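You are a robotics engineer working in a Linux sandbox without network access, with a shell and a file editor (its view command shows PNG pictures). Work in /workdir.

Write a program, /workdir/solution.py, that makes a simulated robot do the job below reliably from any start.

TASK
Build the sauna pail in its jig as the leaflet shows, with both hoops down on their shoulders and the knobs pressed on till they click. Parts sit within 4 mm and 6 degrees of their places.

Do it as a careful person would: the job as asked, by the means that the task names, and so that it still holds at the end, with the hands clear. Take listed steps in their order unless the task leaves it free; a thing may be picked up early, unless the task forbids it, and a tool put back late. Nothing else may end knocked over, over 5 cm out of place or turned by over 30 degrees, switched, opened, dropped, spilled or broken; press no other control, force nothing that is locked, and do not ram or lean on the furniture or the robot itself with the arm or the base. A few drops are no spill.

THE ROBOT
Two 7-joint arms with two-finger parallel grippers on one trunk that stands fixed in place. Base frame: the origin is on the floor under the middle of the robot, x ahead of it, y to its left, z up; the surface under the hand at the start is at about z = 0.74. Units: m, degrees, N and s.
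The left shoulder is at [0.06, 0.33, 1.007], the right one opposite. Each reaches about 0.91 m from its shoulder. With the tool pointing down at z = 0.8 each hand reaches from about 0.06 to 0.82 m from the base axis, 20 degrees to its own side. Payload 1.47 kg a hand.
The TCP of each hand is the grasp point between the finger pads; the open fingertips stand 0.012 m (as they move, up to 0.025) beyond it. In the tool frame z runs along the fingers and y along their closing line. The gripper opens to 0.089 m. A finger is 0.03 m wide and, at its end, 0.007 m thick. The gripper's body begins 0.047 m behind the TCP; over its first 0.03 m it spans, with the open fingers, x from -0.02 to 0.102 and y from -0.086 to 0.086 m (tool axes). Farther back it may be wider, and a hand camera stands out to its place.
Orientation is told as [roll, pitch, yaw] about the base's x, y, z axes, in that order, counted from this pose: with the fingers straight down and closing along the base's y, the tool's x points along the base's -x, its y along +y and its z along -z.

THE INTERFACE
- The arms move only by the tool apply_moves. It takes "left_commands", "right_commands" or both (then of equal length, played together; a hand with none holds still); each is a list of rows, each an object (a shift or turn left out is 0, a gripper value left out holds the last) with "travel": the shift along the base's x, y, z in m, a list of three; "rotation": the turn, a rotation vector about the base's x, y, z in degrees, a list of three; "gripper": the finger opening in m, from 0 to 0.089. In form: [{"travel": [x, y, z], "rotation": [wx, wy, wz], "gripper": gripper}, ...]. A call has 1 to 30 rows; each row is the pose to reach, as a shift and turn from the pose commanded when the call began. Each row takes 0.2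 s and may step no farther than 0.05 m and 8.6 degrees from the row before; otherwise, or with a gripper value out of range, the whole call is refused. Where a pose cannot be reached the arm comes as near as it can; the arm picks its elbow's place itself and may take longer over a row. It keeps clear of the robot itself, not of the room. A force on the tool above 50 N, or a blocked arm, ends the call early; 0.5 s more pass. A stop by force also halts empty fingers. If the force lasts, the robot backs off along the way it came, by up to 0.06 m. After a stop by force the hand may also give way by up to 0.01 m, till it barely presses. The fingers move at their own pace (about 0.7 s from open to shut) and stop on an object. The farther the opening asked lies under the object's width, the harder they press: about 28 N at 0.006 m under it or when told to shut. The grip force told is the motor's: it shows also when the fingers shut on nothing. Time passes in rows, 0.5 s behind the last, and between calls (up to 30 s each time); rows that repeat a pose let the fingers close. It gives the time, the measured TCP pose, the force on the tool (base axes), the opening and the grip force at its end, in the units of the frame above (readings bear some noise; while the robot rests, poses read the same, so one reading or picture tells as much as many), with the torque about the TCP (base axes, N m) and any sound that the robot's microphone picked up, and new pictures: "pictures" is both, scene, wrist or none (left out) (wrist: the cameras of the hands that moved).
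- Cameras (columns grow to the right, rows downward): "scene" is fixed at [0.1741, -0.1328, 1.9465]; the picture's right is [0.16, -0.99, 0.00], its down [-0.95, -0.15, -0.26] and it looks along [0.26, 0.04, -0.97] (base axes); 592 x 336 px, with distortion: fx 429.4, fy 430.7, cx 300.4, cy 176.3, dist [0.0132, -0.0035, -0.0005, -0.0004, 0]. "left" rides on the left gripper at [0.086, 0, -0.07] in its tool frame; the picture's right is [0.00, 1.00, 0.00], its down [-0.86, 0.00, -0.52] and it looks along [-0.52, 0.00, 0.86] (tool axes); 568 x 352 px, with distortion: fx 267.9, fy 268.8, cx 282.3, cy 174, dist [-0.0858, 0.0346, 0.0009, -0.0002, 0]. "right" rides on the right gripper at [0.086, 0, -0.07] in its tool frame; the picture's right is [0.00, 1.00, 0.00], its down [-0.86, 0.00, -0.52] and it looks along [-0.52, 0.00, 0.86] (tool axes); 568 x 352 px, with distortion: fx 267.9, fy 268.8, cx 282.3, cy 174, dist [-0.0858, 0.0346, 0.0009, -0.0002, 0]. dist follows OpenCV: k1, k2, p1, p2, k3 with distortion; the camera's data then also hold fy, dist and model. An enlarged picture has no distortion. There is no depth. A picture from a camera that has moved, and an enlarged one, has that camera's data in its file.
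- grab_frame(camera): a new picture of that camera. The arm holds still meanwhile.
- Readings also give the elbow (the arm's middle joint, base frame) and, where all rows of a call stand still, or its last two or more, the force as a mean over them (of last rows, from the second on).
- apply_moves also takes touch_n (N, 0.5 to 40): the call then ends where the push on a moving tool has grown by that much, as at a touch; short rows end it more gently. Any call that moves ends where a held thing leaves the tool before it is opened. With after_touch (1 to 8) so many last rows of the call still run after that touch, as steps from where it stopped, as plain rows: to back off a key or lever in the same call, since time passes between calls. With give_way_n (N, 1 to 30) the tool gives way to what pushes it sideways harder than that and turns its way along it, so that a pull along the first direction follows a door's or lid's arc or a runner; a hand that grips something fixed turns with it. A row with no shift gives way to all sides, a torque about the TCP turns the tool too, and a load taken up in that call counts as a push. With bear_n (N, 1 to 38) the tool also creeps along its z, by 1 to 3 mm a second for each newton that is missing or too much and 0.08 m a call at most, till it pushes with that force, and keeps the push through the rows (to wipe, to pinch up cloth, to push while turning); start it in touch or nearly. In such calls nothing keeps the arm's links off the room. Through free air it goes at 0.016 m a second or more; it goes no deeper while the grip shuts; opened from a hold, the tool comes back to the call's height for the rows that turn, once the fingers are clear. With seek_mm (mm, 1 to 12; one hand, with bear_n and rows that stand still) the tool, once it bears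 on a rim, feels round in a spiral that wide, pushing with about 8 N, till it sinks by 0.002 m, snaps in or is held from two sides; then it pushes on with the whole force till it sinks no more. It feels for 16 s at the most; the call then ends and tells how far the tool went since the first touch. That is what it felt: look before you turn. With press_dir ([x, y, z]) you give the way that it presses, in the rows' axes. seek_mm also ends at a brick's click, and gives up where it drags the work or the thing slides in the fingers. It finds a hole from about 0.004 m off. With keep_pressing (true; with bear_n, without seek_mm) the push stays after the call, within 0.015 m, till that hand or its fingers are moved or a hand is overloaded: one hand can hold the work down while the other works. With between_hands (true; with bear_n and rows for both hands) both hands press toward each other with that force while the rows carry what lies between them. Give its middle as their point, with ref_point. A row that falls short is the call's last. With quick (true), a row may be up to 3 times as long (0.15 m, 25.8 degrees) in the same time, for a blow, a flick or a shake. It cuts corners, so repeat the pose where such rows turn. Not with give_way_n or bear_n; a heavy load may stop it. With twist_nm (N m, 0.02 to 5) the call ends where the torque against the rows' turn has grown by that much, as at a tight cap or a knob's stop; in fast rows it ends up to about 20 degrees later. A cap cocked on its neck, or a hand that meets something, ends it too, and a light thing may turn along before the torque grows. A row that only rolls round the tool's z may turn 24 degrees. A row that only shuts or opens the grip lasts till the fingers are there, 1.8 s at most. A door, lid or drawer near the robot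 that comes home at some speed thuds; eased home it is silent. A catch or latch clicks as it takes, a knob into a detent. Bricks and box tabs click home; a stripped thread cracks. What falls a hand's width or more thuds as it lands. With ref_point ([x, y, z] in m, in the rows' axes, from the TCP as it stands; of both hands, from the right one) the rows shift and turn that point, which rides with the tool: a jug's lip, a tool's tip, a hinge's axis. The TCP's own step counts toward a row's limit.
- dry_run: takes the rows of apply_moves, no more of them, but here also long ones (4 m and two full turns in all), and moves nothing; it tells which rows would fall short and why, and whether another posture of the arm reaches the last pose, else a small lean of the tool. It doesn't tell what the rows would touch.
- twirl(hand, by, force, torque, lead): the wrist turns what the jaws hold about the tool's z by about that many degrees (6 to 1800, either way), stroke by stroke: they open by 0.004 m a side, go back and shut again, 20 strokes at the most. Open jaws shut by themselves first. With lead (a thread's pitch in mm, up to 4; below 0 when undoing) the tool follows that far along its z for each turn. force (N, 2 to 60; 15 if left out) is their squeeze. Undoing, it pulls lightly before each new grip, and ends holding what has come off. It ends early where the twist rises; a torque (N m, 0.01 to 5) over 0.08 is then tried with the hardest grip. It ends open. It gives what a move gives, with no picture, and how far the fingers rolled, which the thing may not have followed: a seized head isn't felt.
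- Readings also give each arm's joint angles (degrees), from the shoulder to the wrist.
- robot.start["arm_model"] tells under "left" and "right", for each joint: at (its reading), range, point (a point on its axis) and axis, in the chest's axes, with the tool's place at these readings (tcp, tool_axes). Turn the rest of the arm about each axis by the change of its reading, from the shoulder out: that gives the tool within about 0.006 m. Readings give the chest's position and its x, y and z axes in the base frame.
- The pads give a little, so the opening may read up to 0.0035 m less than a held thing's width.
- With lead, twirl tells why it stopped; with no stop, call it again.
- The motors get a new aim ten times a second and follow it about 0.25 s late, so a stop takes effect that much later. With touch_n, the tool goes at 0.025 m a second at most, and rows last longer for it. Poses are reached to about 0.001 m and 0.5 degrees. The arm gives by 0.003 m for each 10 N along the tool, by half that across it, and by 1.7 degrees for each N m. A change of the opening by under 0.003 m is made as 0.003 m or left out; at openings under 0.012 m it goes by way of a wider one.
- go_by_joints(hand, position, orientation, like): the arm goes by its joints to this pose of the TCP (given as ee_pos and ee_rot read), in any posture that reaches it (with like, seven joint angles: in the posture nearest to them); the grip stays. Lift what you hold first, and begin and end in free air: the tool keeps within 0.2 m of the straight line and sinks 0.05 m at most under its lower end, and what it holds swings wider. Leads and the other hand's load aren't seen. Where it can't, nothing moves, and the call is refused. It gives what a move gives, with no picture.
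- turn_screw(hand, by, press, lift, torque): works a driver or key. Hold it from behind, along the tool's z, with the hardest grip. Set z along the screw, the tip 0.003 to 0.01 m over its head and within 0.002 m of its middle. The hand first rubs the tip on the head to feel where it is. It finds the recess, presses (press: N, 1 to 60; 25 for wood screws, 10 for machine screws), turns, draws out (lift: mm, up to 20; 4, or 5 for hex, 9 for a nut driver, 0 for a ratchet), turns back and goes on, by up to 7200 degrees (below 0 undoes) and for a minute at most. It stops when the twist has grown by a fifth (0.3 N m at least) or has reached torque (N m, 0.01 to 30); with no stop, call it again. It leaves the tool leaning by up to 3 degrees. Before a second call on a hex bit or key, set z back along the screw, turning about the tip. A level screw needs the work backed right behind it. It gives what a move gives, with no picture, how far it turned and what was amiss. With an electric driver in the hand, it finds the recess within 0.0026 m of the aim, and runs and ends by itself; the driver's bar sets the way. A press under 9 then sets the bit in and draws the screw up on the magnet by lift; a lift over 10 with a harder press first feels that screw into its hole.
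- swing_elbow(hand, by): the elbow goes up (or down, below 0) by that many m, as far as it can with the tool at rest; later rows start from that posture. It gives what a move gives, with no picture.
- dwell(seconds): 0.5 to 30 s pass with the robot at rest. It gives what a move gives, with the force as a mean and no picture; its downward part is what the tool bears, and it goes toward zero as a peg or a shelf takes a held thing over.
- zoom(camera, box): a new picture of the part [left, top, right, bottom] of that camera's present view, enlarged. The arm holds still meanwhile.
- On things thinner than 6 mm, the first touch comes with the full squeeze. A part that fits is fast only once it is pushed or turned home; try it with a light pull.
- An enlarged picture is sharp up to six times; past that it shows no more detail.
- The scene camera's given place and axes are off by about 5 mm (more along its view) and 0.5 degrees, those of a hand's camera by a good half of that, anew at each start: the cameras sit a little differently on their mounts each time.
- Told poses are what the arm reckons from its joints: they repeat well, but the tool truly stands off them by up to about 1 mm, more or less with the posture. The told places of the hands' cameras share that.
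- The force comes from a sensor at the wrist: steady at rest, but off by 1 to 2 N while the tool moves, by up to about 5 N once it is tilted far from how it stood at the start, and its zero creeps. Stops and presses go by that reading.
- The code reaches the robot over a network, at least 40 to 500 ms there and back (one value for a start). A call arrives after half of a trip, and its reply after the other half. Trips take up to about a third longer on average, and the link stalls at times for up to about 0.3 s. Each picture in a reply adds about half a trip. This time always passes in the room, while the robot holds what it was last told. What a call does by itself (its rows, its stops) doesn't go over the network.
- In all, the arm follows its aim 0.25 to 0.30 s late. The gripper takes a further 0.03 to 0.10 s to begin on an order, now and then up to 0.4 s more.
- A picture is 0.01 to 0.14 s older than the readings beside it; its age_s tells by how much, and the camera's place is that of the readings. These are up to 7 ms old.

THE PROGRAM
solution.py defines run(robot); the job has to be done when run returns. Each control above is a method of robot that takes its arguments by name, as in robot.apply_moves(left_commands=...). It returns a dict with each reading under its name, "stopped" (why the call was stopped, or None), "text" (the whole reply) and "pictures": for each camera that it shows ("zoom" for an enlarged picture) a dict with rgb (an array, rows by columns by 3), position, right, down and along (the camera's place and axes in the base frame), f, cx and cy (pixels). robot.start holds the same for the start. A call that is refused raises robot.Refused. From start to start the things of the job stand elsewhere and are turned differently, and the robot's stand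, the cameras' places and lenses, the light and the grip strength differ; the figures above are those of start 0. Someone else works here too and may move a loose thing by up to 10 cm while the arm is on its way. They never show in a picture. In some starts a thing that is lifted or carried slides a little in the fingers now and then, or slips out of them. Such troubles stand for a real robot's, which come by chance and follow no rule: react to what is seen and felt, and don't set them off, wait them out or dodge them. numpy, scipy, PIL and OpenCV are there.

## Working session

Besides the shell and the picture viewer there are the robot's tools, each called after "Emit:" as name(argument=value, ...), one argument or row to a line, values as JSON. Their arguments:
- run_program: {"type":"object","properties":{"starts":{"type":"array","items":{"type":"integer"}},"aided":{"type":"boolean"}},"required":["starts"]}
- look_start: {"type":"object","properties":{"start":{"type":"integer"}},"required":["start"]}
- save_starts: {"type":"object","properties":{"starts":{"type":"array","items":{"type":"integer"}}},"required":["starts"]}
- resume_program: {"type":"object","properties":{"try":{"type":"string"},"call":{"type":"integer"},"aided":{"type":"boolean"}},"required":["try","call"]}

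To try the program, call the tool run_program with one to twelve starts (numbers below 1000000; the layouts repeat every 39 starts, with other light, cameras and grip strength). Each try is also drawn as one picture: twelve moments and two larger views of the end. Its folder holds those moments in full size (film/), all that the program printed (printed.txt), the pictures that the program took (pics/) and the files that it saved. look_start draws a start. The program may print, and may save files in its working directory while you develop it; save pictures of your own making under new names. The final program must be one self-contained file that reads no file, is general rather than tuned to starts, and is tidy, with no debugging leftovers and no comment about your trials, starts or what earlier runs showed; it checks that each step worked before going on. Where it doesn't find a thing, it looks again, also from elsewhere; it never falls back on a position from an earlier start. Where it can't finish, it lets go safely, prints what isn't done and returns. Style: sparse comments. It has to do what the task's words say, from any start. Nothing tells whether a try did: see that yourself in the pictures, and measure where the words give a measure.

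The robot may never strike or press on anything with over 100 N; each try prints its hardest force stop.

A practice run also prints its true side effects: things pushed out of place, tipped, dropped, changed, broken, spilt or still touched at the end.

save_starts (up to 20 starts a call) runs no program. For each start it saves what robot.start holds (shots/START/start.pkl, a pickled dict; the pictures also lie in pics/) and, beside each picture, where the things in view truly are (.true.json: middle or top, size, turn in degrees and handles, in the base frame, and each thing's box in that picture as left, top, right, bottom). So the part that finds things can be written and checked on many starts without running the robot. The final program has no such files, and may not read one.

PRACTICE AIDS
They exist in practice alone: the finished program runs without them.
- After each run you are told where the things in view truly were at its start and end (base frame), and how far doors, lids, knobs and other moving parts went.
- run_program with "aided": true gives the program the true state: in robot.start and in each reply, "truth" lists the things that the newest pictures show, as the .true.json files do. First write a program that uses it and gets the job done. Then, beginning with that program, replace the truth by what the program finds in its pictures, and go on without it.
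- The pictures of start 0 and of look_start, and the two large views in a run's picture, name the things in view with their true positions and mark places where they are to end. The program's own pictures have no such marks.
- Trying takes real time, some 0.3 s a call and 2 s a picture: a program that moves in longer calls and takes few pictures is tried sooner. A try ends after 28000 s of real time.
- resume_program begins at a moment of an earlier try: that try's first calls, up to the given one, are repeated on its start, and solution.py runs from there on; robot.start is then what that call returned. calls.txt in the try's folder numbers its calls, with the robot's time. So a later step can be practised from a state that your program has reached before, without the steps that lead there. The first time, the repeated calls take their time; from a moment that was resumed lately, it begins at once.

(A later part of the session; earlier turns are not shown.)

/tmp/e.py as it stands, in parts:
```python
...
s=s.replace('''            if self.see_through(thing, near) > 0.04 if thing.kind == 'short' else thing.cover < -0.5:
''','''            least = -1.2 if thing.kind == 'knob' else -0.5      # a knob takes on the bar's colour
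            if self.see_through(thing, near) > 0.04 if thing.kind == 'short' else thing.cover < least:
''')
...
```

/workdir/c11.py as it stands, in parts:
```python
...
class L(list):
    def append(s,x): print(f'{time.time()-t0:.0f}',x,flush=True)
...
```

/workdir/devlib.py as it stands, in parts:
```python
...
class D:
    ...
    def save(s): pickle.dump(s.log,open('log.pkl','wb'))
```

View /tmp/ends.png

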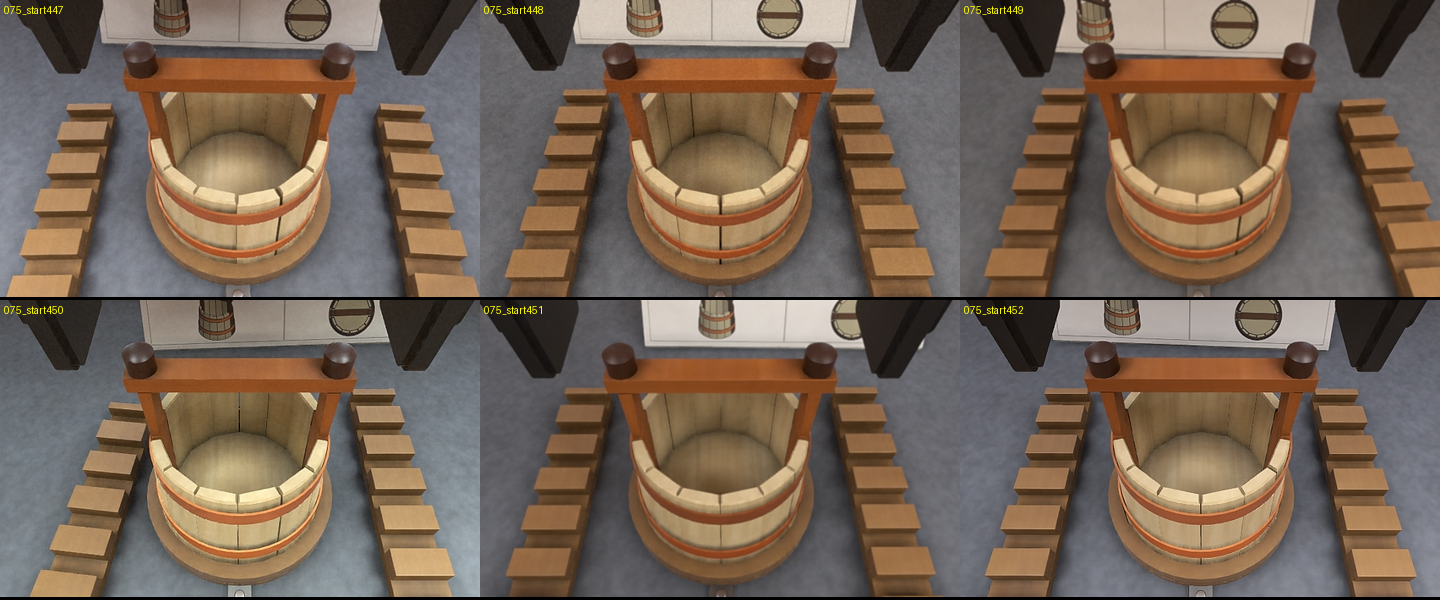

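View /tmp/s.png

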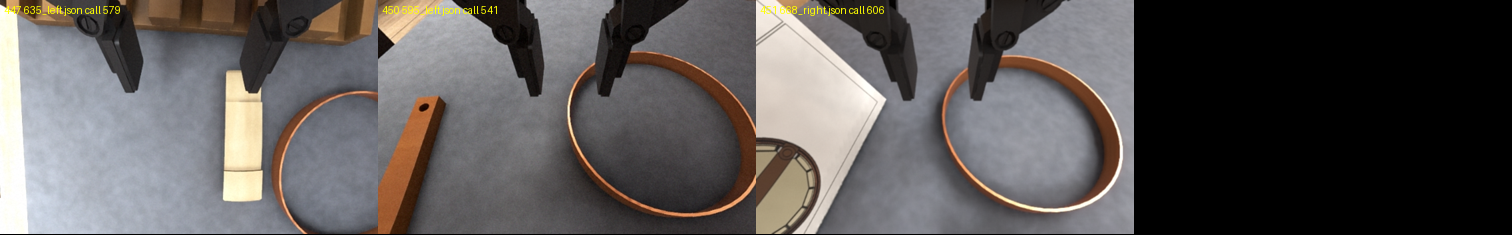

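```bash
cd /workdir && cat > x51.py <<'EOF'
import glob,json,os,re,sys,numpy as np
from PIL import Image,ImageDraw
ims=[]
for r,lo,hi in (('075_start447',530,580),('074_start446',585,700),('074_start445',600,700)):
    fs=sorted(glob.glob(f'runs/{r}/pics/*.json'),key=lambda f:int(re.match(r'\d+',os.path.basename(f)).group()))[3:]
    calls=[l.split()[-1] for l in open(f'runs/{r}/calls.txt') if l[0].isdigit()]
    idx=[j+1 for j,c in enumerate(calls) if c in('grab_frame','zoom')]
    sel=[(f,c) for f,c in zip(fs,idx) if lo<=c<=hi and calls[c]!='go_by_joints']
    print(r,[c for f,c in sel])
    for f,c in sel[-10:]:
        im=Image.open(f[:-4]+'png').convert('RGB').rotate(180);im.thumbnail((300,190));ImageDraw.Draw(im).text((4,4),f'{r[-3:]} call {c}',fill=(255,255,0));ims.append(im)
out=Image.new('RGB',(1500,190*((len(ims)+4)//5)))
for j,im in enumerate(ims): out.paste(im,(j%5*300,j//5*190))
out.save('/tmp/s.png')
EOF
python x51.py
```

```text
075_start447 [535, 545, 548, 561, 572, 576, 579]
074_start446 [587, 601, 611, 615, 618, 630, 639, 693, 696]
074_start445 [619, 622, 633, 667, 696, 699]
```

View /tmp/s.png

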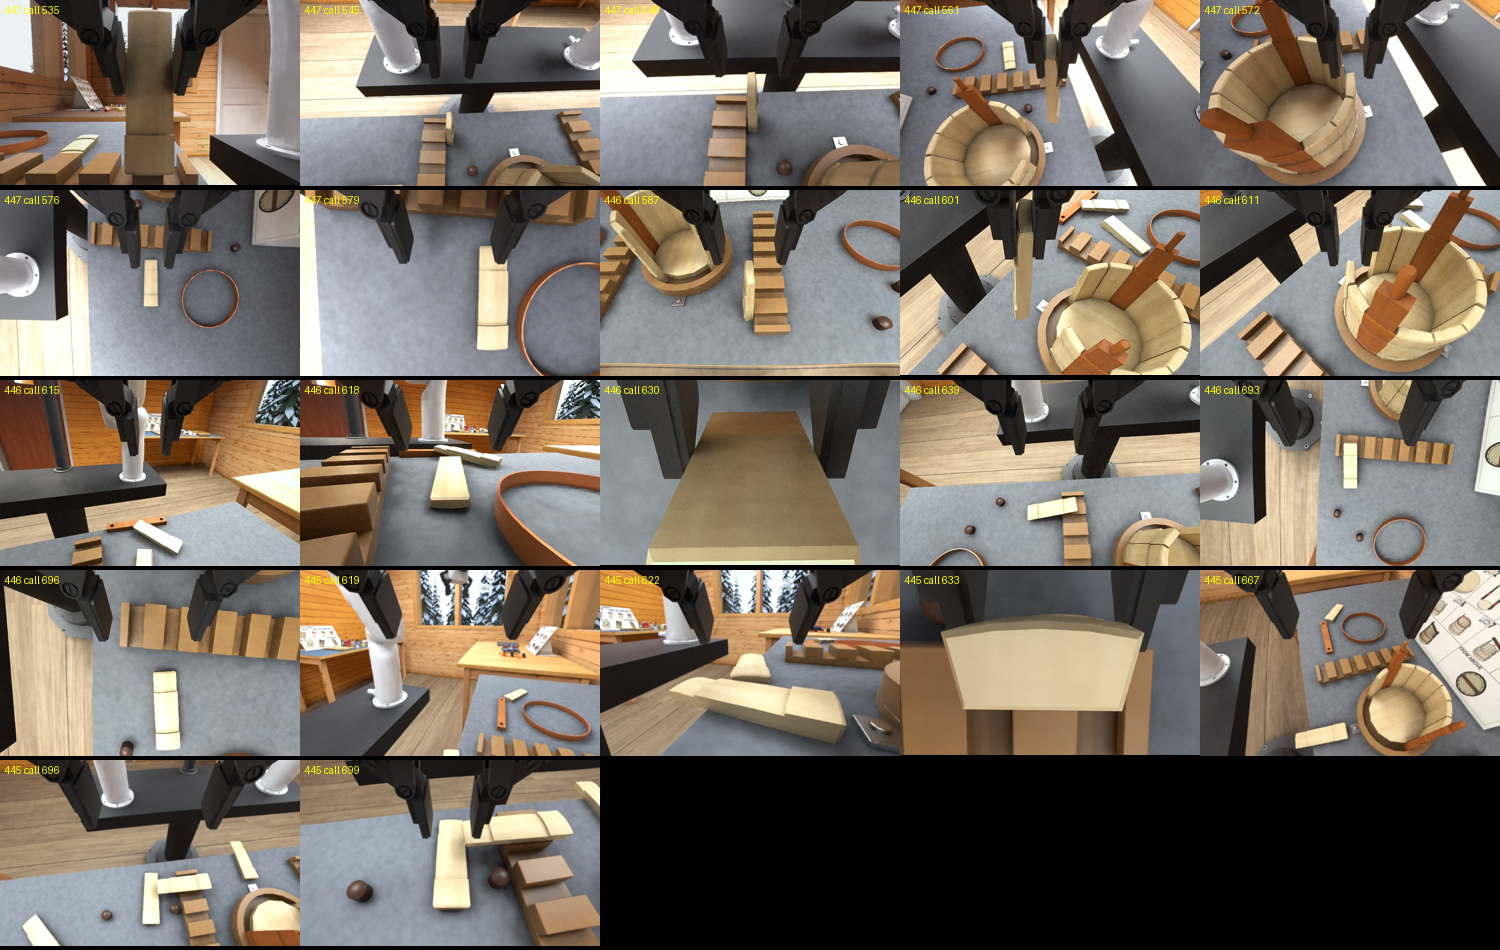

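View /workdir/runs/074_start446/film.png

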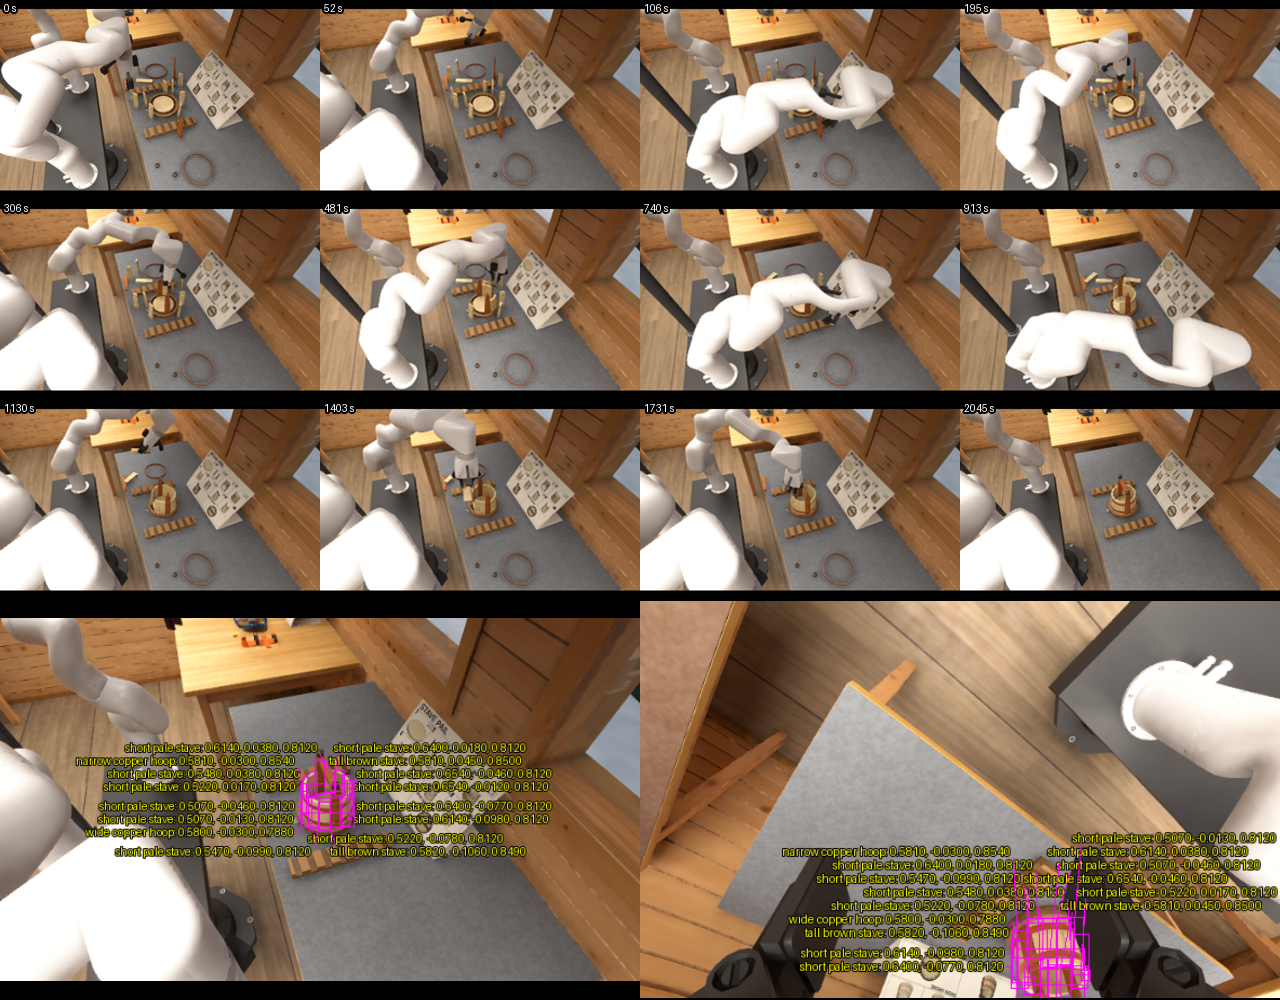

